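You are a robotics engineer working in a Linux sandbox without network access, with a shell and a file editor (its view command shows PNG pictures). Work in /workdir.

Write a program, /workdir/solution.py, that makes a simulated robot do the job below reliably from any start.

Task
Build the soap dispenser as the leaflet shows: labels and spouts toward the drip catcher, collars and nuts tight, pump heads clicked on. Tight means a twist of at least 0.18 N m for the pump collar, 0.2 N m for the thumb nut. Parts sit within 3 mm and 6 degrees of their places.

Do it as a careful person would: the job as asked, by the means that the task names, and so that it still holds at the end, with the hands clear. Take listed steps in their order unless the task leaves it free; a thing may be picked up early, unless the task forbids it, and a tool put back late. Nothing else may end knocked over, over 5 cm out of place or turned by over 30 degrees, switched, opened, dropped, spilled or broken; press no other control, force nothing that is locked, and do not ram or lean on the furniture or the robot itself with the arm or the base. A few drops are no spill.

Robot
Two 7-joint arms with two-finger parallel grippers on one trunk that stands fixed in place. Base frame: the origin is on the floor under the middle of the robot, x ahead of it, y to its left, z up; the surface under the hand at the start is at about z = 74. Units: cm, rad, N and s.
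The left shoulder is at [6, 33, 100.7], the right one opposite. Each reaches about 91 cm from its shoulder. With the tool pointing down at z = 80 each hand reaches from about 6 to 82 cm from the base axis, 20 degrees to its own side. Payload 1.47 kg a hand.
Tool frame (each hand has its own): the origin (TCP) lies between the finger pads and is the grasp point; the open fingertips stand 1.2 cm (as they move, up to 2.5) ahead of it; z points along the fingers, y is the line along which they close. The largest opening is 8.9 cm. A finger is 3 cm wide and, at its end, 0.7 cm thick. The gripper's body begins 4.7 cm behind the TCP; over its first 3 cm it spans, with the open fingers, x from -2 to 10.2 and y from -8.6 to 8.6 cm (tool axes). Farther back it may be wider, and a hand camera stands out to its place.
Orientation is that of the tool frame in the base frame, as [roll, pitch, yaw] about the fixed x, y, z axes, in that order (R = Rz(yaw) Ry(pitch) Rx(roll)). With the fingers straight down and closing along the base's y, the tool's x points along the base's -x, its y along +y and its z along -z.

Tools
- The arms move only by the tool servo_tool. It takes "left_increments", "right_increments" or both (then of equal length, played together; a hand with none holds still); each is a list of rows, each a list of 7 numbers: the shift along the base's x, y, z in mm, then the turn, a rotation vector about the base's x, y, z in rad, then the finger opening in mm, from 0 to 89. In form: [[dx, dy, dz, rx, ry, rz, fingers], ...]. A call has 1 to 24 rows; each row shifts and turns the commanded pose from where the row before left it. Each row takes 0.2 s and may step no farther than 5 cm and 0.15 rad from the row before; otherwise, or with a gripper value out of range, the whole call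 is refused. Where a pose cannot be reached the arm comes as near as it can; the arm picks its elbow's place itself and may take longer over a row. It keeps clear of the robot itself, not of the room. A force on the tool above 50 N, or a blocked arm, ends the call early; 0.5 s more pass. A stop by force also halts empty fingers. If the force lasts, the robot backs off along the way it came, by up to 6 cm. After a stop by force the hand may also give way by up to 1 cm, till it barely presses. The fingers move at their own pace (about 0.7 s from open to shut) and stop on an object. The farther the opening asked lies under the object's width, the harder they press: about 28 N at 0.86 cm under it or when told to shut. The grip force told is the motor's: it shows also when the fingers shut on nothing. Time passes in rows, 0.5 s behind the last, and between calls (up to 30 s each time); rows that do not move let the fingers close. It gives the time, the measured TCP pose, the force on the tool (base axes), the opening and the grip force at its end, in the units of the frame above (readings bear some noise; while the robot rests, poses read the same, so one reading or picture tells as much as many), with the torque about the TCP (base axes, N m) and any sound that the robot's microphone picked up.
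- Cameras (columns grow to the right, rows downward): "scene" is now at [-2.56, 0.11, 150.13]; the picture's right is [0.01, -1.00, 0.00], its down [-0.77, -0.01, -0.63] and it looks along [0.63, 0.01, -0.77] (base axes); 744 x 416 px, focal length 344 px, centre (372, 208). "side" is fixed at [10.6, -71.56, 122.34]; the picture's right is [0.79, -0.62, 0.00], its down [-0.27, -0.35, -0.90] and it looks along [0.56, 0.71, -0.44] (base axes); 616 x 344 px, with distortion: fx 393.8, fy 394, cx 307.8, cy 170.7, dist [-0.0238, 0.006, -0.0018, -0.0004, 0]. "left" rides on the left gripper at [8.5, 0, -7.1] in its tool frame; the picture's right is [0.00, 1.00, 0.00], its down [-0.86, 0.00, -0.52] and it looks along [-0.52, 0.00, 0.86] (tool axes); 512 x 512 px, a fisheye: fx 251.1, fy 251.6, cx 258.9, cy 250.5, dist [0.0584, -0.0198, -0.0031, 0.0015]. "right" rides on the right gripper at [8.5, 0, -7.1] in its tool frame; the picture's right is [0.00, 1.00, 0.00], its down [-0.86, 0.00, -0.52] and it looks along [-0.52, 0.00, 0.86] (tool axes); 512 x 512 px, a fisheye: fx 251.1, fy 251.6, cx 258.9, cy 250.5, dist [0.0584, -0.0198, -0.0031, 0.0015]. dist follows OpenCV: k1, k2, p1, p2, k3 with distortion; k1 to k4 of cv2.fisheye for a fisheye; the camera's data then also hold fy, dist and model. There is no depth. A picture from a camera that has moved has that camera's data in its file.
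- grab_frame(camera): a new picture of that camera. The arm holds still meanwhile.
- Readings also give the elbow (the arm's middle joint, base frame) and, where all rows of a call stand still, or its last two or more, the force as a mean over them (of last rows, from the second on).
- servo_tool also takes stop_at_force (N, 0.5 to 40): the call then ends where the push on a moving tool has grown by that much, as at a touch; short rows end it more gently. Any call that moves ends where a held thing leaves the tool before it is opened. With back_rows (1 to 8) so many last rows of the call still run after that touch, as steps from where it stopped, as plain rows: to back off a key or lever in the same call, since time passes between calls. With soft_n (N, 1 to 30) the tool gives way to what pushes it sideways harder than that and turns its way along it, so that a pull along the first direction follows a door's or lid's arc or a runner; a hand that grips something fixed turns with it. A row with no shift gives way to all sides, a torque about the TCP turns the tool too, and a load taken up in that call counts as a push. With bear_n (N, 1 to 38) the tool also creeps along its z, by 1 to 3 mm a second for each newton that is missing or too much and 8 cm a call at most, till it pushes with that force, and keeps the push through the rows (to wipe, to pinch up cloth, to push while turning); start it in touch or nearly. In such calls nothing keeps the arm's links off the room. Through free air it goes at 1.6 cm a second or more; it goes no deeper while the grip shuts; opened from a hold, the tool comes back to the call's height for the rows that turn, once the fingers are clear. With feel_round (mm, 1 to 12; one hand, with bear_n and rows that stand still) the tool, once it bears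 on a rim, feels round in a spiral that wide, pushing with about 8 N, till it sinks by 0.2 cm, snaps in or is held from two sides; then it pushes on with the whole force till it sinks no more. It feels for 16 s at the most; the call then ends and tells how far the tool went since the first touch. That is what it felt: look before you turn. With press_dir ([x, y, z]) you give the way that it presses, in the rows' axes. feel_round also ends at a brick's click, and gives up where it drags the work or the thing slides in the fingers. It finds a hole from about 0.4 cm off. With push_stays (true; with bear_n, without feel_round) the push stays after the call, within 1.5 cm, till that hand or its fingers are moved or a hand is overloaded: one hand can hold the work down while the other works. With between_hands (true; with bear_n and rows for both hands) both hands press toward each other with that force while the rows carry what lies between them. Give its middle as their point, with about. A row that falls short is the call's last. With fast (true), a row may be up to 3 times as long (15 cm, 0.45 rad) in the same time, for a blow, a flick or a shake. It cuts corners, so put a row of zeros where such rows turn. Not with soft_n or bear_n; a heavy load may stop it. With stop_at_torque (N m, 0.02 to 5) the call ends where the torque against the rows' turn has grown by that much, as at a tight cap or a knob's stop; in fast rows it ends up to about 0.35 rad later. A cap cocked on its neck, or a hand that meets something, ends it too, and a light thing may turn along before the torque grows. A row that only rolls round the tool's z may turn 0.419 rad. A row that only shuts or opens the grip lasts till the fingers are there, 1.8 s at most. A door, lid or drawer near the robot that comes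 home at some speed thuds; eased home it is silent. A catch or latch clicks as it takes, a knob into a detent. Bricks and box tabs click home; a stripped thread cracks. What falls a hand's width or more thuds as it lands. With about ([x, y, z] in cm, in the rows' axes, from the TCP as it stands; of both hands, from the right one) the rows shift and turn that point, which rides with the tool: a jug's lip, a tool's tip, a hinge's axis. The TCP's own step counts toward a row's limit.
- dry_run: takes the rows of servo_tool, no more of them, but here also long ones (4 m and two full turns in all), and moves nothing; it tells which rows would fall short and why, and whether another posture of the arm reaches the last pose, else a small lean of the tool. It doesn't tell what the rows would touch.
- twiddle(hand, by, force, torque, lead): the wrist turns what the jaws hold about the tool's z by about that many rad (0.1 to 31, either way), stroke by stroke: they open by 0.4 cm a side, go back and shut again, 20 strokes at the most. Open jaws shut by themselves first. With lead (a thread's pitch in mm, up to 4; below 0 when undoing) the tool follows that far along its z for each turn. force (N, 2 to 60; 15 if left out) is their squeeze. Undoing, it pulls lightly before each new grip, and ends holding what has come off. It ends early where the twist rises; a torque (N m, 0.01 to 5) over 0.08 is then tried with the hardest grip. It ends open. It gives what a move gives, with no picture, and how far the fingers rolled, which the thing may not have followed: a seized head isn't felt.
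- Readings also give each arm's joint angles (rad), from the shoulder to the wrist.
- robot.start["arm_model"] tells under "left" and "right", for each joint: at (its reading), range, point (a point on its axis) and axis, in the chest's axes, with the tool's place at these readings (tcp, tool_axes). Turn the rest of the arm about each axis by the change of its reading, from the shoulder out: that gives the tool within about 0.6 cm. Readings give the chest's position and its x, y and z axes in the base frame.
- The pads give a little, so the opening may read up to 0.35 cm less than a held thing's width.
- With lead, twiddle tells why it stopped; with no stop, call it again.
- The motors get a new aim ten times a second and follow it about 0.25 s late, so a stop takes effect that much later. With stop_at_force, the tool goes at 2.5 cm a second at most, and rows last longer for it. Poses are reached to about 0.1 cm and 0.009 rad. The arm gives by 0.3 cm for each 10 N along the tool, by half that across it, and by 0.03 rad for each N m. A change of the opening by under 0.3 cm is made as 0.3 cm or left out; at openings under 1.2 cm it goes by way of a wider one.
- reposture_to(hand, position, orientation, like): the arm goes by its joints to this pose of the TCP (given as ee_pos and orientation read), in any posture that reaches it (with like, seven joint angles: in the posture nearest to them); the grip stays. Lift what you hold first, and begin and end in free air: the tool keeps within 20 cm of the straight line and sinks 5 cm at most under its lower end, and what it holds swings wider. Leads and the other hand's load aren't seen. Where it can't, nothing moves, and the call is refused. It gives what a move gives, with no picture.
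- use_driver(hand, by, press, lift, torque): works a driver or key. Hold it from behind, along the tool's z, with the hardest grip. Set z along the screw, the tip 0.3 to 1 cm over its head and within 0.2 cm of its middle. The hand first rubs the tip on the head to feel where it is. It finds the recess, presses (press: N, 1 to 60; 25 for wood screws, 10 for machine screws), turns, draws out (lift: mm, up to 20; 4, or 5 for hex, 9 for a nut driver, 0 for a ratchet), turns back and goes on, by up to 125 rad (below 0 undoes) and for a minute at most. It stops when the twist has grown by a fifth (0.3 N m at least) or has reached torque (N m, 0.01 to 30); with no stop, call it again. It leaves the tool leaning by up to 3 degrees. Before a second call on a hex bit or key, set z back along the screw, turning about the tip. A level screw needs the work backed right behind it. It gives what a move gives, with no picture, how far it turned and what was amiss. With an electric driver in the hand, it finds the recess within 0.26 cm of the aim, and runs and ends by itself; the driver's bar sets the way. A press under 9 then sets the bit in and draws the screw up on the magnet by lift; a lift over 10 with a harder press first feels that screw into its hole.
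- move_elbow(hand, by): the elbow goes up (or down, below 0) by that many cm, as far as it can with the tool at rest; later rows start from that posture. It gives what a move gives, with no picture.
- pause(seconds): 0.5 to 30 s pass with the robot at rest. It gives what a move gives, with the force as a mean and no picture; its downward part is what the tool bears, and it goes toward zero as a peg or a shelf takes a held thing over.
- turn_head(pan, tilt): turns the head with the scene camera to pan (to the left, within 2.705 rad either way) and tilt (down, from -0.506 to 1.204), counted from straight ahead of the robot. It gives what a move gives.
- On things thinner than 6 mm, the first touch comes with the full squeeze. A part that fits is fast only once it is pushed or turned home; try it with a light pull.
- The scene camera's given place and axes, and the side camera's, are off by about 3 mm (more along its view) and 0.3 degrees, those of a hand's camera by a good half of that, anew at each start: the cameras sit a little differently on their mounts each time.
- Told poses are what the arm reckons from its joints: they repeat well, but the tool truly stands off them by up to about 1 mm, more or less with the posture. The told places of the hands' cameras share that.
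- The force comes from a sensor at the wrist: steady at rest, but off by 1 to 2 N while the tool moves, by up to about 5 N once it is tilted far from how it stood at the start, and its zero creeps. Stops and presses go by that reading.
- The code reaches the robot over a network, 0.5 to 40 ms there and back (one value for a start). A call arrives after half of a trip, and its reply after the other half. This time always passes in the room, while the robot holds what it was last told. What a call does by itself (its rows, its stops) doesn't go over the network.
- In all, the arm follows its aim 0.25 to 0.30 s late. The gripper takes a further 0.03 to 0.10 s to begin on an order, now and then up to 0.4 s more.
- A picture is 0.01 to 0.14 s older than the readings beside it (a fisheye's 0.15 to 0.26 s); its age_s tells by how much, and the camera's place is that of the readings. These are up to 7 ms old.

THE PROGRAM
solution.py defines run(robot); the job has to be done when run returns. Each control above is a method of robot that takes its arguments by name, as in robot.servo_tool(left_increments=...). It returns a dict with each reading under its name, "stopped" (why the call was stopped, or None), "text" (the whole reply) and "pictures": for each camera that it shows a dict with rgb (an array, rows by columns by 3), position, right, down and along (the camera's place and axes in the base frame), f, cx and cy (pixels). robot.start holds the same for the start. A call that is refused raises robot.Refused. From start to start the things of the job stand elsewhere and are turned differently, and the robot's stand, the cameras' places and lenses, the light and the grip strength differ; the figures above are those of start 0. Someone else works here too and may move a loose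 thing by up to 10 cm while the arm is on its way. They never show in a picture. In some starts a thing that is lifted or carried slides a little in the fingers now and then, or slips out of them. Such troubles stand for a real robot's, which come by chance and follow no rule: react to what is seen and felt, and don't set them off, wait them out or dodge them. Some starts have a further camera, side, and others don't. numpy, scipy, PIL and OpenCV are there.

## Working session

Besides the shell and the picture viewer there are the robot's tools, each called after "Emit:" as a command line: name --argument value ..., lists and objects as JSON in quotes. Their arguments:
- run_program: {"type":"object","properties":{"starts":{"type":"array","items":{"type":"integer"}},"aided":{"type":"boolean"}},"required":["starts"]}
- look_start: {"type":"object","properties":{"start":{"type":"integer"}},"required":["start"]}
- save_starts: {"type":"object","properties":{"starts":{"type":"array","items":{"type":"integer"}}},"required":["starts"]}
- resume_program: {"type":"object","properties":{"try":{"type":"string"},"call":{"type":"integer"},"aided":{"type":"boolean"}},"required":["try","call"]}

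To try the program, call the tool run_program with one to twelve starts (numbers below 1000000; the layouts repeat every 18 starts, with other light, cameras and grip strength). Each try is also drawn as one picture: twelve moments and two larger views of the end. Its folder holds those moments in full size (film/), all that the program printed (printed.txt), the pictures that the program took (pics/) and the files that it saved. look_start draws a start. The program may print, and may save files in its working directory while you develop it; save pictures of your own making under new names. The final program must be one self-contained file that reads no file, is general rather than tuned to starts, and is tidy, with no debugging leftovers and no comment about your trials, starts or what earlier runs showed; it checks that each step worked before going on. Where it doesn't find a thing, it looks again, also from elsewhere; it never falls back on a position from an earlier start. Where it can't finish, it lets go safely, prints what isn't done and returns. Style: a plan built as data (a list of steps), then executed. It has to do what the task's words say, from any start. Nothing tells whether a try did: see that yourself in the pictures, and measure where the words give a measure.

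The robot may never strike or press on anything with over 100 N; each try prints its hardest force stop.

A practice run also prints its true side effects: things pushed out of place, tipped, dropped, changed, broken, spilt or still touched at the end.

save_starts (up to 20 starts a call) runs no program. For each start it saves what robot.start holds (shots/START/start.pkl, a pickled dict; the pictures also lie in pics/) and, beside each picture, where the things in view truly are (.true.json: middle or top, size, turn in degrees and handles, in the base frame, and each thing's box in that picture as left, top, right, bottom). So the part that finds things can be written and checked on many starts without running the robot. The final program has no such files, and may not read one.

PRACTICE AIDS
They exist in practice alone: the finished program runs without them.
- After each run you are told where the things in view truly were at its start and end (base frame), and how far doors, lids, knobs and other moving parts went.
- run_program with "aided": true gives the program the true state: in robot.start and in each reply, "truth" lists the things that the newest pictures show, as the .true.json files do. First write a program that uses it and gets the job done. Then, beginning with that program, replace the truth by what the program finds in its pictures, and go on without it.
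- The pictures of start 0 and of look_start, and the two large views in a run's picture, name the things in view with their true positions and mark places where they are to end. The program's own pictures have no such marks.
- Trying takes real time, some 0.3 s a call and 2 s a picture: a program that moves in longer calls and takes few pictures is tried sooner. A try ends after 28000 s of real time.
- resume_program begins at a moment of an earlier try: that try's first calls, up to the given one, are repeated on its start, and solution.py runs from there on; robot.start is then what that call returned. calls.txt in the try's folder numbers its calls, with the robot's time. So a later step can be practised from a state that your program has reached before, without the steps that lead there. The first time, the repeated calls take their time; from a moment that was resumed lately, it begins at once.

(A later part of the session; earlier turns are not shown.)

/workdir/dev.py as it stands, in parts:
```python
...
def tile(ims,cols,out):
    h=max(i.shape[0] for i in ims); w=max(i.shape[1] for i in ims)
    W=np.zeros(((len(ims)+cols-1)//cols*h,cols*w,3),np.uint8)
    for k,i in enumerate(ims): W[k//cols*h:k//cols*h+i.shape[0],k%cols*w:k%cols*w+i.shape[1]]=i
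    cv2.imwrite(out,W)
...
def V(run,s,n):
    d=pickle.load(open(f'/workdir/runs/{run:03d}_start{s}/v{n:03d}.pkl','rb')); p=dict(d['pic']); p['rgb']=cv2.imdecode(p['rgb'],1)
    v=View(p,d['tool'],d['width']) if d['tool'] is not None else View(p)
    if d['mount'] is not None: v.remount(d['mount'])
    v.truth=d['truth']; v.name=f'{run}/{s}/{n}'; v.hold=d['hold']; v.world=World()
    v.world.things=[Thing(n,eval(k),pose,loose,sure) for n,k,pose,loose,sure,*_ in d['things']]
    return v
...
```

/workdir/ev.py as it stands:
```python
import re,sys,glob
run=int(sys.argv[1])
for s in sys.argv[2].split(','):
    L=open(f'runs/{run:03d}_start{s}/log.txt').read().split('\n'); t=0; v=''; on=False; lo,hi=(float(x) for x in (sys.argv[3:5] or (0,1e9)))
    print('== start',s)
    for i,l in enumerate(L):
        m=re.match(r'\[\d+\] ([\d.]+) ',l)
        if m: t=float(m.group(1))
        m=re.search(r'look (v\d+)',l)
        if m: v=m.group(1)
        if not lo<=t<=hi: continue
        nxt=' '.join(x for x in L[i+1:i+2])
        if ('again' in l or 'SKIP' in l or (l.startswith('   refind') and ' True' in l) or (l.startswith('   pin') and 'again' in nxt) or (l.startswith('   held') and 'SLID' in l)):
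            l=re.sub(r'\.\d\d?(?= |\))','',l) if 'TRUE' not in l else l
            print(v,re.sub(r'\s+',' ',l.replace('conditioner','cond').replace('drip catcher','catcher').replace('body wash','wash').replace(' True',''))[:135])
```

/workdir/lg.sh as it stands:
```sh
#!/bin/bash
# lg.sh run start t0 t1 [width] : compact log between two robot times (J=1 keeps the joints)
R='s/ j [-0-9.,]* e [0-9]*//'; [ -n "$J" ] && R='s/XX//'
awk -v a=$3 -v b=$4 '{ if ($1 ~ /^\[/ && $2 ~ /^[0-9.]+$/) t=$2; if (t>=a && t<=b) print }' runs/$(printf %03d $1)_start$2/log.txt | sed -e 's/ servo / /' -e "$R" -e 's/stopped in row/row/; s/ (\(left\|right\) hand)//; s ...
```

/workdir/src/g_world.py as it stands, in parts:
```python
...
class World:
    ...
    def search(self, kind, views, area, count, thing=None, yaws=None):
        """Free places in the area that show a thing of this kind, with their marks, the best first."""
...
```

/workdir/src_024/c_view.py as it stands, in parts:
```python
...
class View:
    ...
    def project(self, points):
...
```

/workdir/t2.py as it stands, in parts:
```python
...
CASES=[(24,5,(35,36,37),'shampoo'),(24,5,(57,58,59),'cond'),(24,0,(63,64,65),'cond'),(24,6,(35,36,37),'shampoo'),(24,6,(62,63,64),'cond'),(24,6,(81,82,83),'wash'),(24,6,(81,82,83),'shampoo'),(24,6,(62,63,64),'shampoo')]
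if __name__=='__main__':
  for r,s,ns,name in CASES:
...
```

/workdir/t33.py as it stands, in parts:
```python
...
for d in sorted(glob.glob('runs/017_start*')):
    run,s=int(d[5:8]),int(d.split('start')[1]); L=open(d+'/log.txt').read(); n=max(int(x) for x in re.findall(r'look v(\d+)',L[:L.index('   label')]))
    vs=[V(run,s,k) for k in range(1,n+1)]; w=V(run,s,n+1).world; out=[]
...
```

Emit:
run_program --starts '[1,9,10,15,16,17,0,5,6,4,8,13]' --aided true

```text
start 1: the program ran to its end; ended at 884 s after 369 calls; force stops 0; side effects: none; picture: runs/025_start1/film.png
truly, at the start (base frame, cm): shampoo bottle middle [68.9, 18.2, 79.5], turned -87.0 degrees; pump tube middle [73.4, -34.0, 81.3], turned 82.0 degrees; conditioner bottle middle [47.1, 16.5, 79.5], turned 42.0 degrees; pump tube middle [72.6, -39.5, 81.3], turned 82.0 degrees; body wash bottle middle [63.9, 31.6, 79.5], turned -16.0 degrees; pump tube middle [71.9, -44.9, 81.3], turned 82.0 degrees; lock bar middle [77.2, -2.7, 74.4], turned -104.0 degrees; drip catcher middle [34.8, -3.7, 74.8], turned 124.0 degrees; pump collar middle [57.4, -37.8, 75.2], turned 64.0 degrees; pump head middle [49.3, -33.9, 75.4], turned -116.0 degrees; pump collar middle [54.6, -43.5, 75.2], turned 64.0 degrees; pump head middle [46.5, -39.6, 75.4], turned -116.0 degrees; pump collar middle [51.9, -49.3, 75.2], turned 64.0 degrees; pump head middle [43.7, -45.4, 75.4], turned -116.0 degrees; thumb nut middle [48.5, -54.0, 75.1], turned 64.0 degrees; thumb nut middle [41.3, -50.5, 75.1], turned 64.0 degrees
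truly, at the end (base frame, cm): shampoo bottle middle [65.0, -3.0, 80.7], turned -90.0 degrees; pump tube middle [73.4, -34.0, 81.3], turned 82.0 degrees; conditioner bottle middle [65.0, -10.0, 80.7], turned -91.0 degrees; pump tube middle [72.6, -39.5, 81.3], turned 82.0 degrees; body wash bottle middle [65.0, -17.0, 80.7], turned -90.0 degrees; pump tube middle [71.9, -44.9, 81.3], turned 82.0 degrees; lock bar middle [65.0, -10.0, 85.0], turned -90.0 degrees; drip catcher middle [59.0, -10.1, 76.0], turned 90.0 degrees; pump collar middle [57.4, -37.8, 75.2], turned 64.0 degrees; pump head middle [49.3, -33.9, 75.4], turned -116.0 degrees; pump collar middle [54.6, -43.5, 75.2], turned 64.0 degrees; pump head middle [46.5, -39.6, 75.4], turned -116.0 degrees; pump collar middle [51.9, -49.3, 75.2], turned 64.0 degrees; pump head middle [43.7, -45.4, 75.4], turned -116.0 degrees; thumb nut middle [48.5, -54.0, 75.1], turned 64.0 degrees; thumb nut middle [41.3, -50.5, 75.1], turned 64.0 degrees
131 the drip catcher - test drop -1
259 the shampoo bottle - test drop -3
399 the conditioner bottle - test drop -12
619 the body wash bottle - test drop -2
784 the lock bar - test drop -4
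884 the lock bar The dispenser is built.
cpu 140

start 9: the program ran to its end; ended at 582 s after 216 calls; force stops 0; side effects: none; picture: runs/025_start9/film.png
truly, at the start (base frame, cm): shampoo bottle middle [74.2, 23.0, 79.5], turned -11.0 degrees; pump tube middle [74.3, -19.5, 81.3], turned 83.0 degrees; conditioner bottle middle [79.4, 37.1, 79.5], turned 43.0 degrees; pump tube middle [73.6, -25.0, 81.3], turned 83.0 degrees; body wash bottle middle [52.5, 40.6, 79.5], turned 2.0 degrees; pump tube middle [72.9, -30.5, 81.3], turned 83.0 degrees; lock bar middle [61.7, 35.8, 74.4], turned -92.0 degrees; drip catcher middle [43.9, 11.4, 74.8], turned -166.0 degrees; pump collar middle [62.6, -24.8, 75.2], turned 86.0 degrees; pump head middle [53.6, -24.1, 75.4], turned -94.0 degrees; pump collar middle [62.1, -31.2, 75.2], turned 86.0 degrees; pump head middle [53.1, -30.5, 75.4], turned -94.0 degrees; pump collar middle [61.6, -37.6, 75.2], turned 86.0 degrees; pump head middle [52.6, -36.9, 75.4], turned -94.0 degrees; thumb nut middle [60.2, -43.2, 75.1], turned 86.0 degrees; thumb nut middle [52.2, -42.6, 75.1], turned 86.0 degrees
truly, at the end (base frame, cm): shampoo bottle middle [70.0, 7.0, 80.7], turned -90.0 degrees; pump tube middle [74.3, -19.5, 81.3], turned 83.0 degrees; conditioner bottle middle [69.5, 0.0, 79.4], turned -90.0 degrees; pump tube middle [73.6, -25.0, 81.3], turned 83.0 degrees; body wash bottle middle [52.5, 40.6, 79.5], turned 2.0 degrees; pump tube middle [72.9, -30.5, 81.3], turned 83.0 degrees; lock bar middle [61.7, 35.8, 74.4], turned -92.0 degrees; drip catcher middle [64.0, 0.2, 76.0], turned -90.0 degrees; pump collar middle [62.6, -24.8, 75.2], turned 86.0 degrees; pump head middle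 [53.6, -24.1, 75.4], turned -94.0 degrees; pump collar middle [62.1, -31.2, 75.2], turned 86.0 degrees; pump head middle [53.1, -30.5, 75.4], turned -94.0 degrees; pump collar middle [61.6, -37.6, 75.2], turned 86.0 degrees; pump head middle [52.6, -36.9, 75.4], turned -94.0 degrees; thumb nut middle [60.2, -43.2, 75.1], turned 86.0 degrees; thumb nut middle [52.2, -42.6, 75.1], turned 86.0 degrees
135 the drip catcher - test drop -10
263 the shampoo bottle - test drop -8
475 the conditioner bottle - test drop -10
520 the conditioner bottle - the fingers didn't shut on it
548 the conditioner bottle - no hand gets at the conditioner
548 the conditioner bottle Stopped: no hand gets at the conditioner
582 the conditioner bottle Not done: put the conditioner bottle in place; put the body 
cpu 177

start 10: the program ran to its end; ended at 367 s after 137 calls; force stops 0; side effects: none; picture: runs/025_start10/film.png
truly, at the start (base frame, cm): shampoo bottle middle [83.8, 47.2, 79.5], turned 139.0 degrees; pump tube middle [75.1, -19.0, 81.3], turned 76.0 degrees; conditioner bottle middle [38.5, 24.7, 79.5], turned 170.0 degrees; pump tube middle [73.8, -24.4, 81.3], turned 76.0 degrees; body wash bottle middle [78.8, 36.5, 79.5], turned -134.0 degrees; pump tube middle [72.5, -29.7, 81.3], turned 76.0 degrees; lock bar middle [64.5, 39.6, 74.4], turned -94.0 degrees; drip catcher middle [51.9, 38.6, 74.8], turned -89.0 degrees; pump collar middle [54.6, -17.2, 75.2], turned 107.0 degrees; pump head middle [46.0, -19.9, 75.4], turned -73.0 degrees; pump collar middle [56.5, -23.3, 75.2], turned 107.0 degrees; pump head middle [47.9, -26.0, 75.4], turned -73.0 degrees; pump collar middle [58.4, -29.4, 75.2], turned 107.0 degrees; pump head middle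 [49.8, -32.1, 75.4], turned -73.0 degrees; thumb nut middle [59.2, -35.2, 75.1], turned 107.0 degrees; thumb nut middle [51.5, -37.6, 75.1], turned 107.0 degrees
truly, at the end (base frame, cm): shampoo bottle middle [64.5, 12.0, 79.4], turned -90.0 degrees; pump tube middle [75.1, -19.0, 81.3], turned 76.0 degrees; conditioner bottle middle [38.5, 24.7, 79.5], turned 170.0 degrees; pump tube middle [73.8, -24.4, 81.3], turned 76.0 degrees; body wash bottle middle [78.8, 36.5, 79.5], turned -134.0 degrees; pump tube middle [72.5, -29.7, 81.3], turned 76.0 degrees; lock bar middle [64.5, 39.6, 74.4], turned -94.0 degrees; drip catcher middle [58.9, 5.2, 76.0], turned -91.0 degrees; pump collar middle [54.6, -17.2, 75.2], turned 107.0 degrees; pump head middle [46.0, -19.9, 75.4], turned -73.0 degrees; pump collar middle [56.5, -23.3, 75.2], turned 107.0 degrees; pump head middle [47.9, -26.0, 75.4], turned -73.0 degrees; pump collar middle [58.4, -29.4, 75.2], turned 107.0 degrees; pump head middle [49.8, -32.1, 75.4], turned -73.0 degrees; thumb nut middle [59.2, -35.2, 75.1], turned 107.0 degrees; thumb nut middle [51.5, -37.6, 75.1], turned 107.0 degrees
136 the drip catcher - test drop -11
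208 the drip catcher - it slipped out of the fingers
309 the shampoo bottle - test drop -9
332 the shampoo bottle - no hand gets at the shampoo
332 the shampoo bottle Stopped: no hand gets at the shampoo
367 the shampoo bottle Not done: put the shampoo bottle in place; put the condition
cpu 148

start 15: the program ran to its end; ended at 742 s after 309 calls; force stops 0; side effects: none; picture: runs/025_start15/film.png
truly, at the start (base frame, cm): shampoo bottle middle [78.2, 12.0, 79.5], turned 31.0 degrees; pump tube middle [73.6, -25.2, 81.3], turned 89.0 degrees; conditioner bottle middle [78.1, -6.1, 79.5], turned 124.0 degrees; pump tube middle [73.4, -30.6, 81.3], turned 89.0 degrees; body wash bottle middle [73.1, 23.3, 79.5], turned -126.0 degrees; pump tube middle [73.3, -36.1, 81.3], turned 89.0 degrees; lock bar middle [47.9, 20.9, 74.4], turned -103.0 degrees; drip catcher middle [74.6, 41.0, 74.8], turned 138.0 degrees; pump collar middle [60.7, -21.3, 75.2], turned 98.0 degrees; pump head middle [51.8, -22.6, 75.4], turned -82.0 degrees; pump collar middle [61.6, -27.6, 75.2], turned 98.0 degrees; pump head middle [52.7, -28.9, 75.4], turned -82.0 degrees; pump collar middle [62.6, -34.0, 75.2], turned 98.0 degrees; pump head middle [53.7, -35.3, 75.4], turned -82.0 degrees; thumb nut middle [62.4, -39.7, 75.1], turned 98.0 degrees; thumb nut middle [54.5, -40.9, 75.1], turned 98.0 degrees
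truly, at the end (base frame, cm): shampoo bottle middle [65.0, 7.0, 80.7], turned -90.0 degrees; pump tube middle [73.6, -25.2, 81.3], turned 89.0 degrees; conditioner bottle middle [65.0, 0.0, 80.7], turned -90.0 degrees; pump tube middle [73.4, -30.6, 81.3], turned 89.0 degrees; body wash bottle middle [65.0, -7.0, 80.7], turned -90.0 degrees; pump tube middle [73.3, -36.1, 81.3], turned 89.0 degrees; lock bar middle [65.0, 0.0, 85.0], turned -90.0 degrees; drip catcher middle [58.9, 0.0, 76.0], turned 90.0 degrees; pump collar middle [60.7, -21.3, 75.2], turned 98.0 degrees; pump head middle [51.8, -22.6, 75.4], turned -82.0 degrees; pump collar middle [61.6, -27.6, 75.2], turned 98.0 degrees; pump head middle [52.7, -28.9, 75.4], turned -82.0 degrees; pump collar middle [62.6, -34.0, 75.2], turned 98.0 degrees; pump head middle [53.7, -35.3, 75.4], turned -82.0 degrees; thumb nut middle [62.4, -39.7, 75.1], turned 98.0 degrees; thumb nut middle [54.5, -40.9, 75.1], turned 98.0 degrees
139 the drip catcher - test drop -6
263 the shampoo bottle - it slipped out of the fingers
356 the conditioner bottle - test drop -2
506 the body wash bottle - test drop -11
590 the lock bar - test drop -11
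742 the lock bar The dispenser is built.
cpu 108

start 16: the program ran to its end; ended at 1397 s after 567 calls; force stops 0; side effects: none; picture: runs/025_start16/film.png
truly, at the start (base frame, cm): shampoo bottle middle [74.1, 43.5, 79.5], turned -98.0 degrees; pump tube middle [74.5, -21.8, 81.3], turned 105.0 degrees; conditioner bottle middle [44.4, 7.7, 79.5], turned -82.0 degrees; pump tube middle [75.9, -27.1, 81.3], turned 105.0 degrees; body wash bottle middle [37.2, 17.5, 79.5], turned -130.0 degrees; pump tube middle [77.4, -32.4, 81.3], turned 105.0 degrees; lock bar middle [78.3, 21.9, 74.4], turned -95.0 degrees; drip catcher middle [56.3, 50.1, 74.8], turned -167.0 degrees; pump collar middle [60.6, -21.6, 75.2], turned 89.0 degrees; pump head middle [51.6, -21.5, 75.4], turned -91.0 degrees; pump collar middle [60.5, -28.0, 75.2], turned 89.0 degrees; pump head middle [51.5, -27.9, 75.4], turned -91.0 degrees; pump collar middle [60.5, -34.4, 75.2], turned 89.0 degrees; pump head middle [51.5, -34.3, 75.4], turned -91.0 degrees; thumb nut middle [59.4, -40.1, 75.1], turned 89.0 degrees; thumb nut middle [51.4, -40.0, 75.1], turned 89.0 degrees
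truly, at the end (base frame, cm): shampoo bottle middle [74.1, 43.5, 79.5], turned -98.0 degrees; pump tube middle [74.5, -21.8, 81.3], turned 105.0 degrees; conditioner bottle middle [44.4, 7.7, 79.5], turned -82.0 degrees; pump tube middle [75.9, -27.1, 81.3], turned 105.0 degrees; body wash bottle middle [37.2, 17.5, 79.5], turned -130.0 degrees; pump tube middle [77.4, -32.4, 81.3], turned 105.0 degrees; lock bar middle [78.3, 21.9, 74.4], turned -95.0 degrees; drip catcher middle [52.1, 8.1, 75.8], turned 112.0 degrees; pump collar middle [60.6, -21.6, 75.2], turned 89.0 degrees; pump head middle [51.6, -21.5, 75.4], turned -91.0 degrees; pump collar middle [60.5, -28.0, 75.2], turned 89.0 degrees; pump head middle [51.5, -27.9, 75.4], turned -91.0 degrees; pump collar middle [60.5, -34.4, 75.2], turned 89.0 degrees; pump head middle [51.5, -34.3, 75.4], turned -91.0 degrees; thumb nut middle [59.4, -40.1, 75.1], turned 89.0 degrees; thumb nut middle [51.4, -40.0, 75.1], turned 89.0 degrees
142 the drip catcher - test drop -12
222 the drip catcher - the drip catcher isn't to be seen
1390 the drip catcher Stopped: the drip catcher isn't to be seen
1396 the drip catcher Not done: put the drip catcher in place; put the shampoo bot
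cpu 313

start 17: the program ran to its end; ended at 1016 s after 418 calls; force stops 0; side effects: none; picture: runs/025_start17/film.png
truly, at the start (base frame, cm): shampoo bottle middle [53.1, 40.6, 79.5], turned 148.0 degrees; pump tube middle [67.6, -30.1, 81.3], turned 88.0 degrees; conditioner bottle middle [78.9, 11.7, 79.5], turned 54.0 degrees; pump tube middle [67.5, -35.6, 81.3], turned 88.0 degrees; body wash bottle middle [87.0, 25.6, 79.5], turned -125.0 degrees; pump tube middle [67.3, -41.1, 81.3], turned 88.0 degrees; lock bar middle [65.6, 31.0, 74.4], turned -72.0 degrees; drip catcher middle [46.0, 7.5, 74.8], turned 98.0 degrees; pump collar middle [53.9, -20.6, 75.2], turned 95.0 degrees; pump head middle [44.9, -21.4, 75.4], turned -85.0 degrees; pump collar middle [54.5, -26.9, 75.2], turned 95.0 degrees; pump head middle [45.5, -27.7, 75.4], turned -85.0 degrees; pump collar middle [55.0, -33.3, 75.2], turned 95.0 degrees; pump head middle [46.1, -34.1, 75.4], turned -85.0 degrees; thumb nut middle [54.6, -39.1, 75.1], turned 95.0 degrees; thumb nut middle [46.6, -39.8, 75.1], turned 95.0 degrees
truly, at the end (base frame, cm): shampoo bottle middle [70.0, 7.0, 80.7], turned -90.0 degrees; pump tube middle [67.6, -30.1, 81.3], turned 88.0 degrees; conditioner bottle middle [70.0, 0.1, 80.7], turned -90.0 degrees; pump tube middle [67.5, -35.6, 81.3], turned 88.0 degrees; body wash bottle middle [70.1, -7.0, 80.7], turned -90.0 degrees; pump tube middle [67.3, -41.1, 81.3], turned 88.0 degrees; lock bar middle [69.9, 0.1, 85.0], turned -90.0 degrees; drip catcher middle [64.8, -0.1, 76.4], turned 90.0 degrees; pump collar middle [53.9, -20.6, 75.2], turned 95.0 degrees; pump head middle [44.9, -21.4, 75.4], turned -85.0 degrees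; pump collar middle [54.5, -26.9, 75.2], turned 95.0 degrees; pump head middle [45.5, -27.7, 75.4], turned -85.0 degrees; pump collar middle [55.0, -33.3, 75.2], turned 95.0 degrees; pump head middle [46.1, -34.1, 75.4], turned -85.0 degrees; thumb nut middle [54.6, -39.1, 75.1], turned 95.0 degrees; thumb nut middle [46.6, -39.8, 75.1], turned 95.0 degrees
138 the drip catcher - test drop -9
270 the shampoo bottle - test drop -11
413 the conditioner bottle - test drop -12
464 the conditioner bottle - the fingers met something on the way down
751 the body wash bottle - test drop -8
880 the lock bar - test drop -11
1015 the lock bar The dispenser is built.
cpu 127

start 0: the program ran to its end; ended at 770 s after 299 calls; force stops 0; side effects: none; picture: runs/025_start0/film.png
truly, at the start (base frame, cm): shampoo bottle middle [80.2, 10.4, 79.5], turned 24.0 degrees; pump tube middle [76.1, -29.1, 81.3], turned 56.0 degrees; conditioner bottle middle [71.3, 22.7, 79.5], turned 49.0 degrees; pump tube middle [73.0, -33.7, 81.3], turned 56.0 degrees; body wash bottle middle [47.8, -1.3, 79.5], turned 4.0 degrees; pump tube middle [69.9, -38.2, 81.3], turned 56.0 degrees; lock bar middle [59.1, 32.4, 74.4], turned -90.0 degrees; drip catcher middle [43.5, 22.2, 74.8], turned -63.0 degrees; pump collar middle [58.3, -21.5, 75.2], turned 92.0 degrees; pump head middle [49.3, -21.9, 75.4], turned -88.0 degrees; pump collar middle [58.6, -27.9, 75.2], turned 92.0 degrees; pump head middle [49.6, -28.3, 75.4], turned -88.0 degrees; pump collar middle [58.8, -34.3, 75.2], turned 92.0 degrees; pump head middle [49.8, -34.7, 75.4], turned -88.0 degrees; thumb nut middle [58.0, -40.0, 75.1], turned 92.0 degrees; thumb nut middle [50.0, -40.4, 75.1],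 turned 92.0 degrees
truly, at the end (base frame, cm): shampoo bottle middle [70.0, 7.1, 80.7], turned -90.0 degrees; pump tube middle [76.1, -29.1, 81.3], turned 56.0 degrees; conditioner bottle middle [70.0, 0.0, 80.7], turned -90.0 degrees; pump tube middle [73.0, -33.7, 81.3], turned 56.0 degrees; body wash bottle middle [69.5, -7.0, 79.4], turned -89.0 degrees; pump tube middle [69.9, -38.2, 81.3], turned 56.0 degrees; lock bar middle [59.1, 32.4, 74.4], turned -90.0 degrees; drip catcher middle [63.8, -0.1, 76.0], turned -90.0 degrees; pump collar middle [58.3, -21.5, 75.2], turned 92.0 degrees; pump head middle [49.3, -21.9, 75.4], turned -88.0 degrees; pump collar middle [58.6, -27.9, 75.2], turned 92.0 degrees; pump head middle [49.6, -28.3, 75.4], turned -88.0 degrees; pump collar middle [58.8, -34.3, 75.2], turned 92.0 degrees; pump head middle [49.8, -34.7, 75.4], turned -88.0 degrees; thumb nut middle [58.0, -40.0, 75.1], turned 92.0 degrees; thumb nut middle [50.0, -40.4, 75.1], turned 92.0 degrees
126 the drip catcher - test drop -13
248 the shampoo bottle - test drop -14
446 the conditioner bottle - test drop -13
496 the conditioner bottle - the fingers didn't shut on it
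725 the body wash bottle - test drop -6
736 the body wash bottle - no hand gets at the body wash
736 the body wash bottle Stopped: no hand gets at the body wash
770 the body wash bottle Not done: put the body wash bottle in place; put the lock ba
cpu 203

start 5: the program ran to its end; ended at 931 s after 380 calls; force stops 0; side effects: none; picture: runs/025_start5/film.png
truly, at the start (base frame, cm): shampoo bottle middle [77.0, 22.2, 79.5], turned -131.0 degrees; pump tube middle [76.0, -8.5, 81.3], turned 78.0 degrees; conditioner bottle middle [85.2, 34.7, 79.5], turned 160.0 degrees; pump tube middle [74.8, -13.9, 81.3], turned 78.0 degrees; body wash bottle middle [35.7, 43.8, 79.5], turned -150.0 degrees; pump tube middle [73.7, -19.3, 81.3], turned 78.0 degrees; lock bar middle [62.7, 42.1, 74.4], turned -107.0 degrees; drip catcher middle [47.2, 28.6, 74.8], turned 106.0 degrees; pump collar middle [57.4, -14.1, 75.2], turned 93.0 degrees; pump head middle [48.4, -14.5, 75.4], turned -87.0 degrees; pump collar middle [57.7, -20.4, 75.2], turned 93.0 degrees; pump head middle [48.7, -20.9, 75.4], turned -87.0 degrees; pump collar middle [58.0, -26.8, 75.2], turned 93.0 degrees; pump head middle [49.1, -27.3, 75.4], turned -87.0 degrees; thumb nut middle [57.3, -32.6, 75.1], turned 93.0 degrees; thumb nut middle [49.4, -33.0, 75.1], turned 93.0 degrees
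truly, at the end (base frame, cm): shampoo bottle middle [65.0, 17.1, 80.7], turned -90.0 degrees; pump tube middle [76.0, -8.5, 81.3], turned 78.0 degrees; conditioner bottle middle [65.0, 10.1, 80.7], turned -90.0 degrees; pump tube middle [74.8, -13.9, 81.3], turned 78.0 degrees; body wash bottle middle [65.0, 3.0, 80.7], turned -90.0 degrees; pump tube middle [73.7, -19.3, 81.3], turned 78.0 degrees; lock bar middle [65.0, 10.1, 85.0], turned -90.0 degrees; drip catcher middle [59.1, 10.0, 76.0], turned 90.0 degrees; pump collar middle [57.4, -14.1, 75.2], turned 93.0 degrees; pump head middle [48.4, -14.5, 75.4], turned -87.0 degrees; pump collar middle [57.7, -20.4, 75.2], turned 93.0 degrees; pump head middle [48.7, -20.9, 75.4], turned -87.0 degrees; pump collar middle [58.0, -26.8, 75.2], turned 93.0 degrees; pump head middle [49.1, -27.3, 75.4], turned -87.0 degrees; thumb nut middle [57.3, -32.6, 75.1], turned 93.0 degrees; thumb nut middle [49.4, -33.0, 75.1], turned 93.0 degrees
163 the drip catcher - test drop -1
285 the shampoo bottle - test drop -8
471 the conditioner bottle - test drop -3
605 the body wash bottle - test drop -4
826 the lock bar - test drop -5
930 the lock bar The dispenser is built.
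cpu 148

start 6: the program ran to its end; ended at 985 s after 408 calls; force stops 0; side effects: none; picture: runs/025_start6/film.png
truly, at the start (base frame, cm): shampoo bottle middle [90.5, 11.3, 79.5], turned 34.0 degrees; pump tube middle [75.2, -32.3, 81.3], turned 67.0 degrees; conditioner bottle middle [72.2, 19.8, 79.5], turned 126.0 degrees; pump tube middle [73.1, -37.3, 81.3], turned 67.0 degrees; body wash bottle middle [49.0, 23.9, 79.5], turned -44.0 degrees; pump tube middle [71.0, -42.4, 81.3], turned 67.0 degrees; lock bar middle [49.1, -5.1, 74.4], turned -87.0 degrees; drip catcher middle [36.4, 0.4, 74.8], turned -68.0 degrees; pump collar middle [50.3, -33.6, 75.2], turned 119.0 degrees; pump head middle [42.4, -38.0, 75.4], turned -61.0 degrees; pump collar middle [53.4, -39.2, 75.2], turned 119.0 degrees; pump head middle [45.6, -43.6, 75.4], turned -61.0 degrees; pump collar middle [56.5, -44.8, 75.2], turned 119.0 degrees; pump head middle [48.7, -49.2, 75.4], turned -61.0 degrees; thumb nut middle [58.4, -50.3, 75.1], turned 119.0 degrees; thumb nut middle [51.5, -54.2, 75.1], turned 119.0 degrees
truly, at the end (base frame, cm): shampoo bottle middle [65.0, -2.9, 80.7], turned -90.0 degrees; pump tube middle [75.2, -32.3, 81.3], turned 67.0 degrees; conditioner bottle middle [65.1, -9.9, 80.7], turned -90.0 degrees; pump tube middle [73.1, -37.3, 81.3], turned 67.0 degrees; body wash bottle middle [65.0, -17.0, 80.7], turned -90.0 degrees; pump tube middle [71.0, -42.4, 81.3], turned 67.0 degrees; lock bar middle [65.0, -10.1, 85.0], turned -90.0 degrees; drip catcher middle [59.1, -9.9, 76.0], turned -90.0 degrees; pump collar middle [50.3, -33.6, 75.2], turned 119.0 degrees; pump head middle [42.4, -38.0, 75.4], turned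 -61.0 degrees; pump collar middle [53.4, -39.2, 75.2], turned 119.0 degrees; pump head middle [45.6, -43.6, 75.4], turned -61.0 degrees; pump collar middle [56.5, -44.8, 75.2], turned 119.0 degrees; pump head middle [48.7, -49.2, 75.4], turned -61.0 degrees; thumb nut middle [58.4, -50.3, 75.1], turned 119.0 degrees; thumb nut middle [51.5, -54.2, 75.1], turned 119.0 degrees
133 the drip catcher - test drop -1
295 the shampoo bottle - the label of the shampoo wasn't to be seen
334 the shampoo bottle - test drop -9
458 the shampoo bottle - the fingers met something on the way down
612 the conditioner bottle - test drop -11
806 the body wash bottle - test drop -10
928 the lock bar - test drop -8
984 the lock bar The dispenser is built.
cpu 131

start 4: the program ran to its end; ended at 960 s after 385 calls; force stops 0; side effects: none; picture: runs/025_start4/film.png
truly, at the start (base frame, cm): shampoo bottle middle [89.5, 16.1, 79.5], turned 51.0 degrees; pump tube middle [74.4, -32.5, 81.3], turned 84.0 degrees; conditioner bottle middle [29.8, 17.1, 79.5], turned 78.0 degrees; pump tube middle [73.8, -37.9, 81.3], turned 84.0 degrees; body wash bottle middle [75.1, -15.7, 79.5], turned 21.0 degrees; pump tube middle [73.2, -43.4, 81.3], turned 84.0 degrees; lock bar middle [50.5, 40.8, 74.4], turned 59.0 degrees; drip catcher middle [36.9, 1.9, 74.8], turned 107.0 degrees; pump collar middle [61.0, -33.1, 75.2], turned 74.0 degrees; pump head middle [52.3, -30.7, 75.4], turned -106.0 degrees; pump collar middle [59.3, -39.3, 75.2], turned 74.0 degrees; pump head middle [50.6, -36.9, 75.4], turned -106.0 degrees; pump collar middle [57.5, -45.5, 75.2], turned 74.0 degrees; pump head middle [48.9, -43.1, 75.4], turned -106.0 degrees; thumb nut middle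 [55.1, -50.7, 75.1], turned 74.0 degrees; thumb nut middle [47.4, -48.5, 75.1], turned 74.0 degrees
truly, at the end (base frame, cm): shampoo bottle middle [65.0, 2.0, 80.7], turned -90.0 degrees; pump tube middle [74.4, -32.5, 81.3], turned 84.0 degrees; conditioner bottle middle [65.0, -5.0, 80.7], turned -90.0 degrees; pump tube middle [73.8, -37.9, 81.3], turned 84.0 degrees; body wash bottle middle [64.9, -12.0, 80.7], turned -90.0 degrees; pump tube middle [73.2, -43.4, 81.3], turned 84.0 degrees; lock bar middle [65.0, -5.0, 85.0], turned -90.0 degrees; drip catcher middle [59.0, -5.1, 76.0], turned 90.0 degrees; pump collar middle [61.0, -33.1, 75.2], turned 74.0 degrees; pump head middle [52.3, -30.7, 75.4], turned -106.0 degrees; pump collar middle [59.3, -39.3, 75.2], turned 74.0 degrees; pump head middle [50.6, -36.9, 75.4], turned -106.0 degrees; pump collar middle [57.5, -45.5, 75.2], turned 74.0 degrees; pump head middle [48.9, -43.1, 75.4], turned -106.0 degrees; thumb nut middle [55.1, -50.7, 75.1], turned 74.0 degrees; thumb nut middle [47.4, -48.5, 75.1], turned 74.0 degrees
141 the drip catcher - test drop -3
272 the shampoo bottle - test drop -13
532 the conditioner bottle - test drop -4
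690 the body wash bottle - test drop -6
824 the lock bar - test drop -8
960 the lock bar The dispenser is built.
cpu 144

start 8: the program ran to its end; ended at 810 s after 330 calls; force stops 0; side effects: none; picture: runs/025_start8/film.png
truly, at the start (base frame, cm): shampoo bottle middle [74.4, 40.3, 79.5], turned 143.0 degrees; pump tube middle [76.7, -12.0, 81.3], turned 78.0 degrees; conditioner bottle middle [75.4, 15.9, 79.5], turned 29.0 degrees; pump tube middle [75.5, -17.4, 81.3], turned 78.0 degrees; body wash bottle middle [76.7, 4.5, 79.5], turned 80.0 degrees; pump tube middle [74.4, -22.8, 81.3], turned 78.0 degrees; lock bar middle [60.0, 50.9, 74.4], turned -103.0 degrees; drip catcher middle [41.1, 9.8, 74.8], turned -97.0 degrees; pump collar middle [62.0, -11.8, 75.2], turned 87.0 degrees; pump head middle [53.0, -11.3, 75.4], turned -93.0 degrees; pump collar middle [61.6, -18.2, 75.2], turned 87.0 degrees; pump head middle [52.6, -17.7, 75.4], turned -93.0 degrees; pump collar middle [61.3, -24.6, 75.2], turned 87.0 degrees; pump head middle [52.3, -24.1, 75.4], turned -93.0 degrees; thumb nut middle [59.9, -30.2, 75.1], turned 87.0 degrees; thumb nut middle [51.9, -29.8, 75.1], turned 87.0 degrees
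truly, at the end (base frame, cm): shampoo bottle middle [64.9, 17.1, 80.7], turned -90.0 degrees; pump tube middle [76.7, -12.0, 81.3], turned 78.0 degrees; conditioner bottle middle [65.0, 10.1, 80.7], turned -90.0 degrees; pump tube middle [75.5, -17.4, 81.3], turned 78.0 degrees; body wash bottle middle [65.0, 3.0, 80.7], turned -90.0 degrees; pump tube middle [74.4, -22.8, 81.3], turned 78.0 degrees; lock bar middle [65.1, 10.0, 85.0], turned -90.0 degrees; drip catcher middle [59.0, 10.1, 76.0], turned -90.0 degrees; pump collar middle [62.0, -11.8, 75.2], turned 87.0 degrees; pump head middle [53.0, -11.3, 75.4], turned -93.0 degrees; pump collar middle [61.6, -18.2, 75.2], turned 87.0 degrees; pump head middle [52.6, -17.7, 75.4], turned -93.0 degrees; pump collar middle [61.3, -24.6, 75.2], turned 87.0 degrees; pump head middle [52.3, -24.1, 75.4], turned -93.0 degrees; thumb nut middle [59.9, -30.2, 75.1], turned 87.0 degrees; thumb nut middle [51.9, -29.8, 75.1], turned 87.0 degrees
137 the drip catcher - test drop -14
240 the shampoo bottle - test drop -10
332 the conditioner bottle - test drop -14
570 the body wash bottle - test drop -5
705 the lock bar - test drop -6
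809 the lock bar The dispenser is built.
cpu 124

start 13: the program ran to its end; ended at 719 s after 277 calls; force stops 0; side effects: none; picture: runs/025_start13/film.png
truly, at the start (base frame, cm): shampoo bottle middle [46.4, 35.7, 79.5], turned 32.0 degrees; pump tube middle [78.3, -13.7, 81.3], turned 86.0 degrees; conditioner bottle middle [77.4, 36.3, 79.5], turned -85.0 degrees; pump tube middle [77.9, -19.2, 81.3], turned 86.0 degrees; body wash bottle middle [72.4, 26.2, 79.5], turned -100.0 degrees; pump tube middle [77.6, -24.7, 81.3], turned 86.0 degrees; lock bar middle [63.6, 36.2, 74.4], turned -92.0 degrees; drip catcher middle [44.8, 23.3, 74.8], turned -180.0 degrees; pump collar middle [63.0, -23.0, 75.2], turned 80.0 degrees; pump head middle [54.1, -21.5, 75.4], turned -100.0 degrees; pump collar middle [61.9, -29.3, 75.2], turned 80.0 degrees; pump head middle [53.0, -27.8, 75.4], turned -100.0 degrees; pump collar middle [60.8, -35.7, 75.2], turned 80.0 degrees; pump head middle [51.9, -34.1, 75.4], turned -100.0 degrees; thumb nut middle [58.9, -41.1, 75.1], turned 80.0 degrees; thumb nut middle [51.0, -39.7, 75.1], turned 80.0 degrees
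truly, at the end (base frame, cm): shampoo bottle middle [65.0, 12.0, 80.7], turned -90.0 degrees; pump tube middle [78.3, -13.7, 81.3], turned 86.0 degrees; conditioner bottle middle [65.0, 5.0, 80.7], turned -90.0 degrees; pump tube middle [77.9, -19.2, 81.3], turned 86.0 degrees; body wash bottle middle [72.8, -1.2, 78.0], turned -85.0 degrees; pump tube middle [77.6, -24.7, 81.3], turned 86.0 degrees; lock bar middle [63.6, 36.2, 74.4], turned -92.0 degrees; drip catcher middle [59.0, 5.0, 76.0], turned 90.0 degrees; pump collar middle [63.0, -23.0, 75.2], turned 80.0 degrees; pump head middle [54.1, -21.5, 75.4], turned -100.0 degrees; pump collar middle [61.9, -29.3, 75.2], turned 80.0 degrees; pump head middle [53.0, -27.8, 75.4], turned -100.0 degrees; pump collar middle [60.8, -35.7, 75.2], turned 80.0 degrees; pump head middle [51.9, -34.1, 75.4], turned -100.0 degrees; thumb nut middle [58.9, -41.1, 75.1], turned 80.0 degrees; thumb nut middle [51.0, -39.7, 75.1], turned 80.0 degrees
127 the drip catcher - test drop -4
246 the shampoo bottle - test drop -7
440 the conditioner bottle - test drop -9
562 the body wash bottle - test drop -7
605 the body wash bottle - it has been moved
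657 the body wash bottle - the fingers didn't shut on it
684 the body wash bottle - no hand gets at the body wash
684 the body wash bottle Stopped: no hand gets at the body wash
718 the body wash bottle Not done: put the body wash bottle in place; put the lock ba
cpu 205
```

```bash
cd /workdir; python ev.py 25 9 470 600; python ev.py 25 10 300 400; python ev.py 25 0 720 800;  python ev.py 25 13 560 720; python ev.py 25 16 140 225; cat > t1.py <<'E'
from dev import *
import re
def last(run,s,t):
    v=None
    for l in open(f'runs/{run:03d}_start{s}/log.txt'):
        m=re.match(r'\[\d+\] ([\d.]+) ',l)
        if m and float(m.group(1))>t: break
        m=re.search(r'look v(\d+)',l)
        if m: v=int(m.group(1))
    return v
def crop(v,at,half=16,size=400):
    c=v.project(np.array([at],float))[0]; h=half*v.focal[0]/np.linalg.norm(v.eye-at); sc=size/2/h
    M=np.array([[sc,0,size/2-sc*c[0]],[0,sc,size/2-sc*c[1]]])
    im=np.ascontiguousarray(np.clip(cv2.warpAffine(255*(v.rgb/255)**0.8,M,(size,size),flags=cv2.INTER_CUBIC),0,255).astype(np.uint8)[:,:,::-1]); cv2.putText(im,v.name,(3,14),0,0.5,(0,255,255),1); return im
if __name__=='__main__':
    ims=[]
    for s,t,at in [(10,331,(64.5,12,79)),(9,547,(69.5,0,79)),(13,683,(72,-1,78)),(16,160,(52,8,76))]:
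        n=last(25,s,t); ims+=[crop(V(25,s,k),at,12,330) for k in (n-1,n)]
    tile(ims,4,'v/a.png')
E
python t1.py
```

```text
== start 9
v059 ## 475 again: test drop -10
v062  refind cond FALLEN 11s (67.89,0.12,77.24 y180.0 t9.9) TRUE [69.5, 0.0] z[75.4, 83.4] y0.0 t105
v064 ## 520 again: the fingers didn't shut on it
v067  refind cond FALLEN 10s (67.78,0.07,77.19 y-0.1 t14.6) TRUE [69.5, 0.0] z[75.4, 83.4] y0.0 t105
v067 ## 548 again: no hand gets at the cond
v067 ## 548 again: no hand gets at the cond
v067 ## 548 again: no hand gets at the cond
v067 ## 548 again: no hand gets at the cond
v067 ## 548 again: no hand gets at the cond
v067 ## 548 again: no hand gets at the cond
v067 ## 548 again: no hand gets at the cond
v067 ## 548 again: no hand gets at the cond
v067 ## 548 again: no hand gets at the cond
v067 ## 548 again: no hand gets at the cond
v067 ## 548 again: no hand gets at the cond
v067 ## 548 again: no hand gets at the cond
v067 ## 548 again: no hand gets at the cond
v067 ## 548 again: no hand gets at the cond
== start 10
v041 ## 309 again: test drop -9
v044  refind shampoo FALLEN 9s (62.96,12.06,77.13 y0.1 t14.9) TRUE [64.5, 12.0] z[75.4, 83.4] y0.0 t105
v044 ## 332 again: no hand gets at the shampoo
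v044 ## 332 again: no hand gets at the shampoo
v044 ## 332 again: no hand gets at the shampoo
v044 ## 332 again: no hand gets at the shampoo
v044 ## 332 again: no hand gets at the shampoo
v044 ## 332 again: no hand gets at the shampoo
v044 ## 332 again: no hand gets at the shampoo
v044 ## 332 again: no hand gets at the shampoo
v044 ## 332 again: no hand gets at the shampoo
v044 ## 332 again: no hand gets at the shampoo
v044 ## 332 again: no hand gets at the shampoo
v044 ## 332 again: no hand gets at the shampoo
v044 ## 332 again: no hand gets at the shampoo
v044 ## 332 again: no hand gets at the shampoo
v044 ## 332 again: no hand gets at the shampoo
== start 0
v087 ## 725 again: test drop -6
v090  refind wash FALLEN 14s (67.85,-6.93,77.16 y0.9 t15.0) TRUE [69.5, -7.0] z[75.4, 83.4] y1.0 t105
v090 ## 736 again: no hand gets at the wash
v090 ## 736 again: no hand gets at the wash
v090 ## 736 again: no hand gets at the wash
v090 ## 736 again: no hand gets at the wash
v090 ## 736 again: no hand gets at the wash
v090 ## 736 again: no hand gets at the wash
v090 ## 736 again: no hand gets at the wash
v090 ## 736 again: no hand gets at the wash
v090 ## 736 again: no hand gets at the wash
v090 ## 736 again: no hand gets at the wash
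v090 ## 736 again: no hand gets at the wash
v090 ## 736 again: no hand gets at the wash
v090 ## 736 again: no hand gets at the wash
v090 ## 736 again: no hand gets at the wash
v090 ## 736 again: no hand gets at the wash
== start 13
v073 ## 562 again: test drop -7
v076  refind wash FALLEN 14s (70.23,-1.47,76.13 y3.8 t33.0) TRUE [72.7, -1.3] z[73.2, 83.0] y4.0 t117
v078  pin wash False m0.36 s0.67 (70.41,-1.28,76.13 y3.6 t33.0) TRUE [72.7, -1.3] z[73.2, 82.9] y4.0 t116
v078 ## 605 again: it has been moved
v081  refind wash FALLEN 12s (70.15,-1.52,76.04 y3.4 t36.9) TRUE [72.7, -1.3] z[73.2, 82.9] y4.0 t116
v083 ## 657 again: the fingers didn't shut on it
v086  refind wash FALLEN 12s (70.29,-1.45,75.98 y4.8 t37.5) TRUE [72.8, -1.2] z[73.2, 82.9] y5.0 t116
v086 ## 684 again: no hand gets at the wash
v086 ## 684 again: no hand gets at the wash
v086 ## 684 again: no hand gets at the wash
v086 ## 684 again: no hand gets at the wash
v086 ## 684 again: no hand gets at the wash
v086 ## 684 again: no hand gets at the wash
v086 ## 684 again: no hand gets at the wash
v086 ## 684 again: no hand gets at the wash
v086 ## 684 again: no hand gets at the wash
v086 ## 684 again: no hand gets at the wash
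v086 ## 684 again: no hand gets at the wash
v086 ## 684 again: no hand gets at the wash
v086 ## 684 again: no hand gets at the wash
== start 16
v018 ## 142 again: test drop -12
v034 ## 222 again: the catcher isn't to be seen
```

View /workdir/v/a.png

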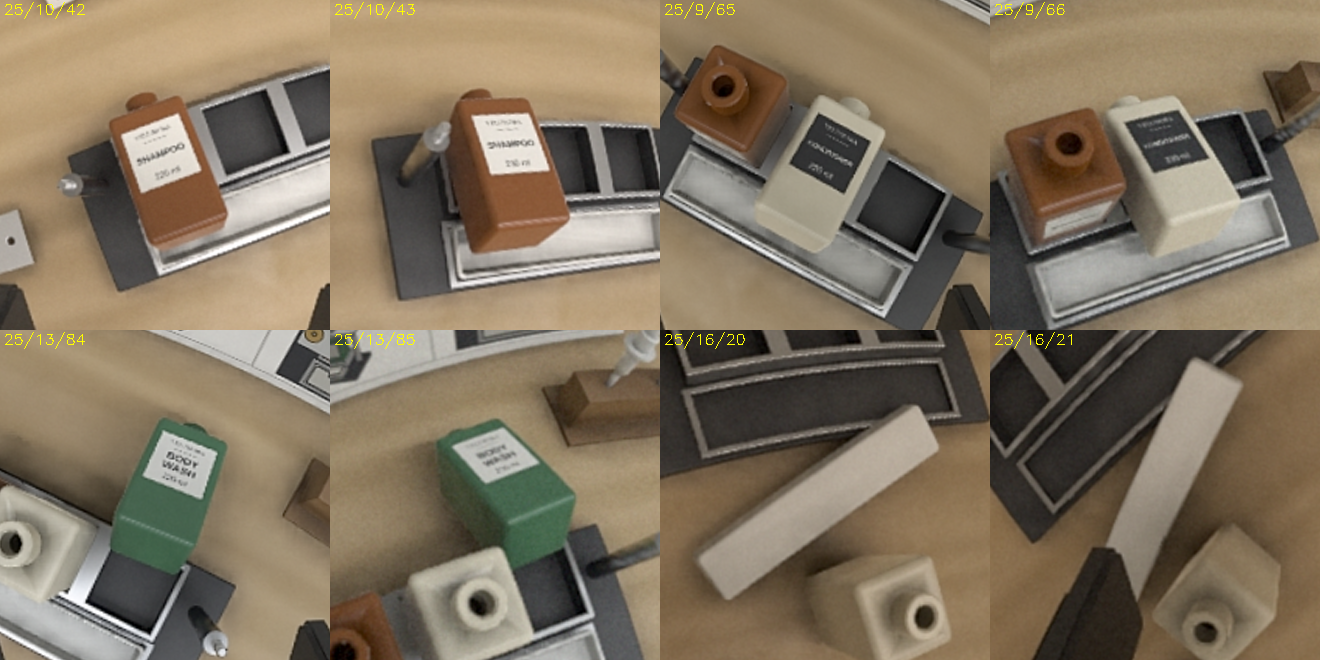

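```bash
cd /workdir; sed -i 's/if (.again. in l or/if l.startswith("##") and l==globals().get("prev"): continue\n        if l.startswith("##"): prev=l\n        if ("again" in l or/' ev.py; ./lg.sh 25 13 625 658 170 | grep -v "^\[[0-9]*\] look" | tail -9; echo; ./lg.sh 25 0 470 497 170| grep -v "^\[[0-9]*\] look" | tail -8; python ev.py 25 0 440 560;  python ev.py 25 17 400 900; python ev.py 25 6 330 500; grep -h "held shampoo" -B2 runs/025_start5/log.txt | head -3 | cut -c1-150
```

```text
  look v082 right
   pin body wash True m0.14 s0.88 (70.38,-1.63,76.04 y24.0 t36.9) TRUE [72.7, -1.3] z[73.2, 82.9] y4.0 t116
650.6 r n5  p 76.28,-0.65,83.54 a 6.7,18.2,-1.4 F -0.6,0.1,0.1 w 6.94
656.1 r n24 stop=6 p 72.81,-1.24,78.84 a 6.6,18.1,-1.3 F 0.8,-0.5,2.2 w 6.94
   lower over 0.12 goal [72.73 -1.21 78.72]
  look v083 right
   pin body wash True m0.39 s0.67 (70.25,-1.50,76.04 y5.4 t36.9) TRUE [72.7, -1.3] z[73.2, 82.9] y4.0 t116
657.8 r n3  p 72.78,-1.23,78.87 a 6.5,17.8,-1.3 F 1.1,0.2,3.3 w 5.63
## 657.8   again: the fingers didn't shut on it

488.3 r n5  p 53.24,-3.48,83.84 a 134.5,54.9,-0.1 F -1.1,-0.4,1.2 w 6.97
493.7 r n24 stop=6 p 53.28,-3.52,78.12 a 134.4,54.6,-0.1 F -1.7,-1.1,4.4 w 6.97
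494.7 r n2 stop=6 p 53.28,-3.51,78.11 a 134.7,54.6,0 F -2.2,-1.3,7.1 w 6.97
   lower over 0.32 goal [53.17 -3.48 77.79]
  look v060 right
   pin conditioner True m0.84 s0.70 (53.60,-3.89,74.00 y134.8 t0.0) TRUE [53.1, -3.3] z[74.0, 79.4] y158.0 t90
496.1 r n3  p 53.33,-3.49,78.12 a 134.6,54.5,-0.1 F -2.2,-1.7,7.4 w 5.8
## 496.1   again: the fingers didn't shut on it
== start 0
v055 ## 446 again: test drop -13
v058  refind cond FALLEN 13s (53.62,-3.97,74.00 y134.3 t0.0) TRUE [53.0, -3.4] z[74.0, 79.4] y46.0 t90
v060 ## 496 again: the fingers didn't shut on it
v063  refind cond FALLEN 4s (53.70,-3.83,74.00 y134.6 t0.0) TRUE [53.1, -3.2] z[74.0, 79.4] y45.0 t90
v066  refind wash 10s (44.48,-1.32,74.00 y114.0 t0.0) TRUE [44.5, -1.3] z[74.0, 85.0] y114.0 t0
== start 17
v055 ## 413 again: test drop -12
v058  refind cond FALLEN 4s (79.35,2.46,74.00 y-88.0 t0.0) TRUE [79.5, 1.5] z[74.0, 79.4] y-88.0 t90
v059 ## 464 again: the fingers met something on the way down
v062  refind cond FALLEN 3s (79.91,2.44,74.00 y-87.3 t0.0) TRUE [80.1, 1.5] z[74.0, 79.4] y-87.0 t90
v063 ## 505 again: the fingers met something on the way down
v066  refind cond FALLEN 4s (80.49,2.61,74.00 y-86.8 t0.0) TRUE [80.7, 1.7] z[74.0, 79.4] y-86.0 t90
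v091 ## 751 again: test drop -8
v094  refind wash FALLEN 4s (51.91,-10.10,74.00 y-163.9 t0.0) TRUE [51.3, -10.3] z[74.0, 79.4] y16.0 t90
v110 ## 880 again: test drop -11
== start 6
v044 ## 334 again: test drop -9
v047  refind shampoo FALLEN 10s (55.75,-3.21,76.33 y-176.8 t25.4) TRUE [53.9, -3.3] z[73.4, 83.2] y2.0 t115
v050  refind shampoo FALLEN 13s (55.80,-3.23,76.34 y-176.9 t25.7) TRUE [53.9, -3.3] z[73.4, 83.2] y2.0 t115
v056 ## 458 again: the fingers met something on the way down
v059  refind shampoo FALLEN 2s (32.35,-12.30,74.00 y119.1 t0.0) TRUE [32.0, -11.5] z[74.0, 79.4] y-61.0 t90
[130] look v043 left
   sinking FALLEN[SHAMPOO] -0.00
   held shampoo  (37.46,24.57,78.00 y-29.7 t0.1) TRUE [38.2, 24.1] z[77.9, 83.3] y-30.0 t90
```

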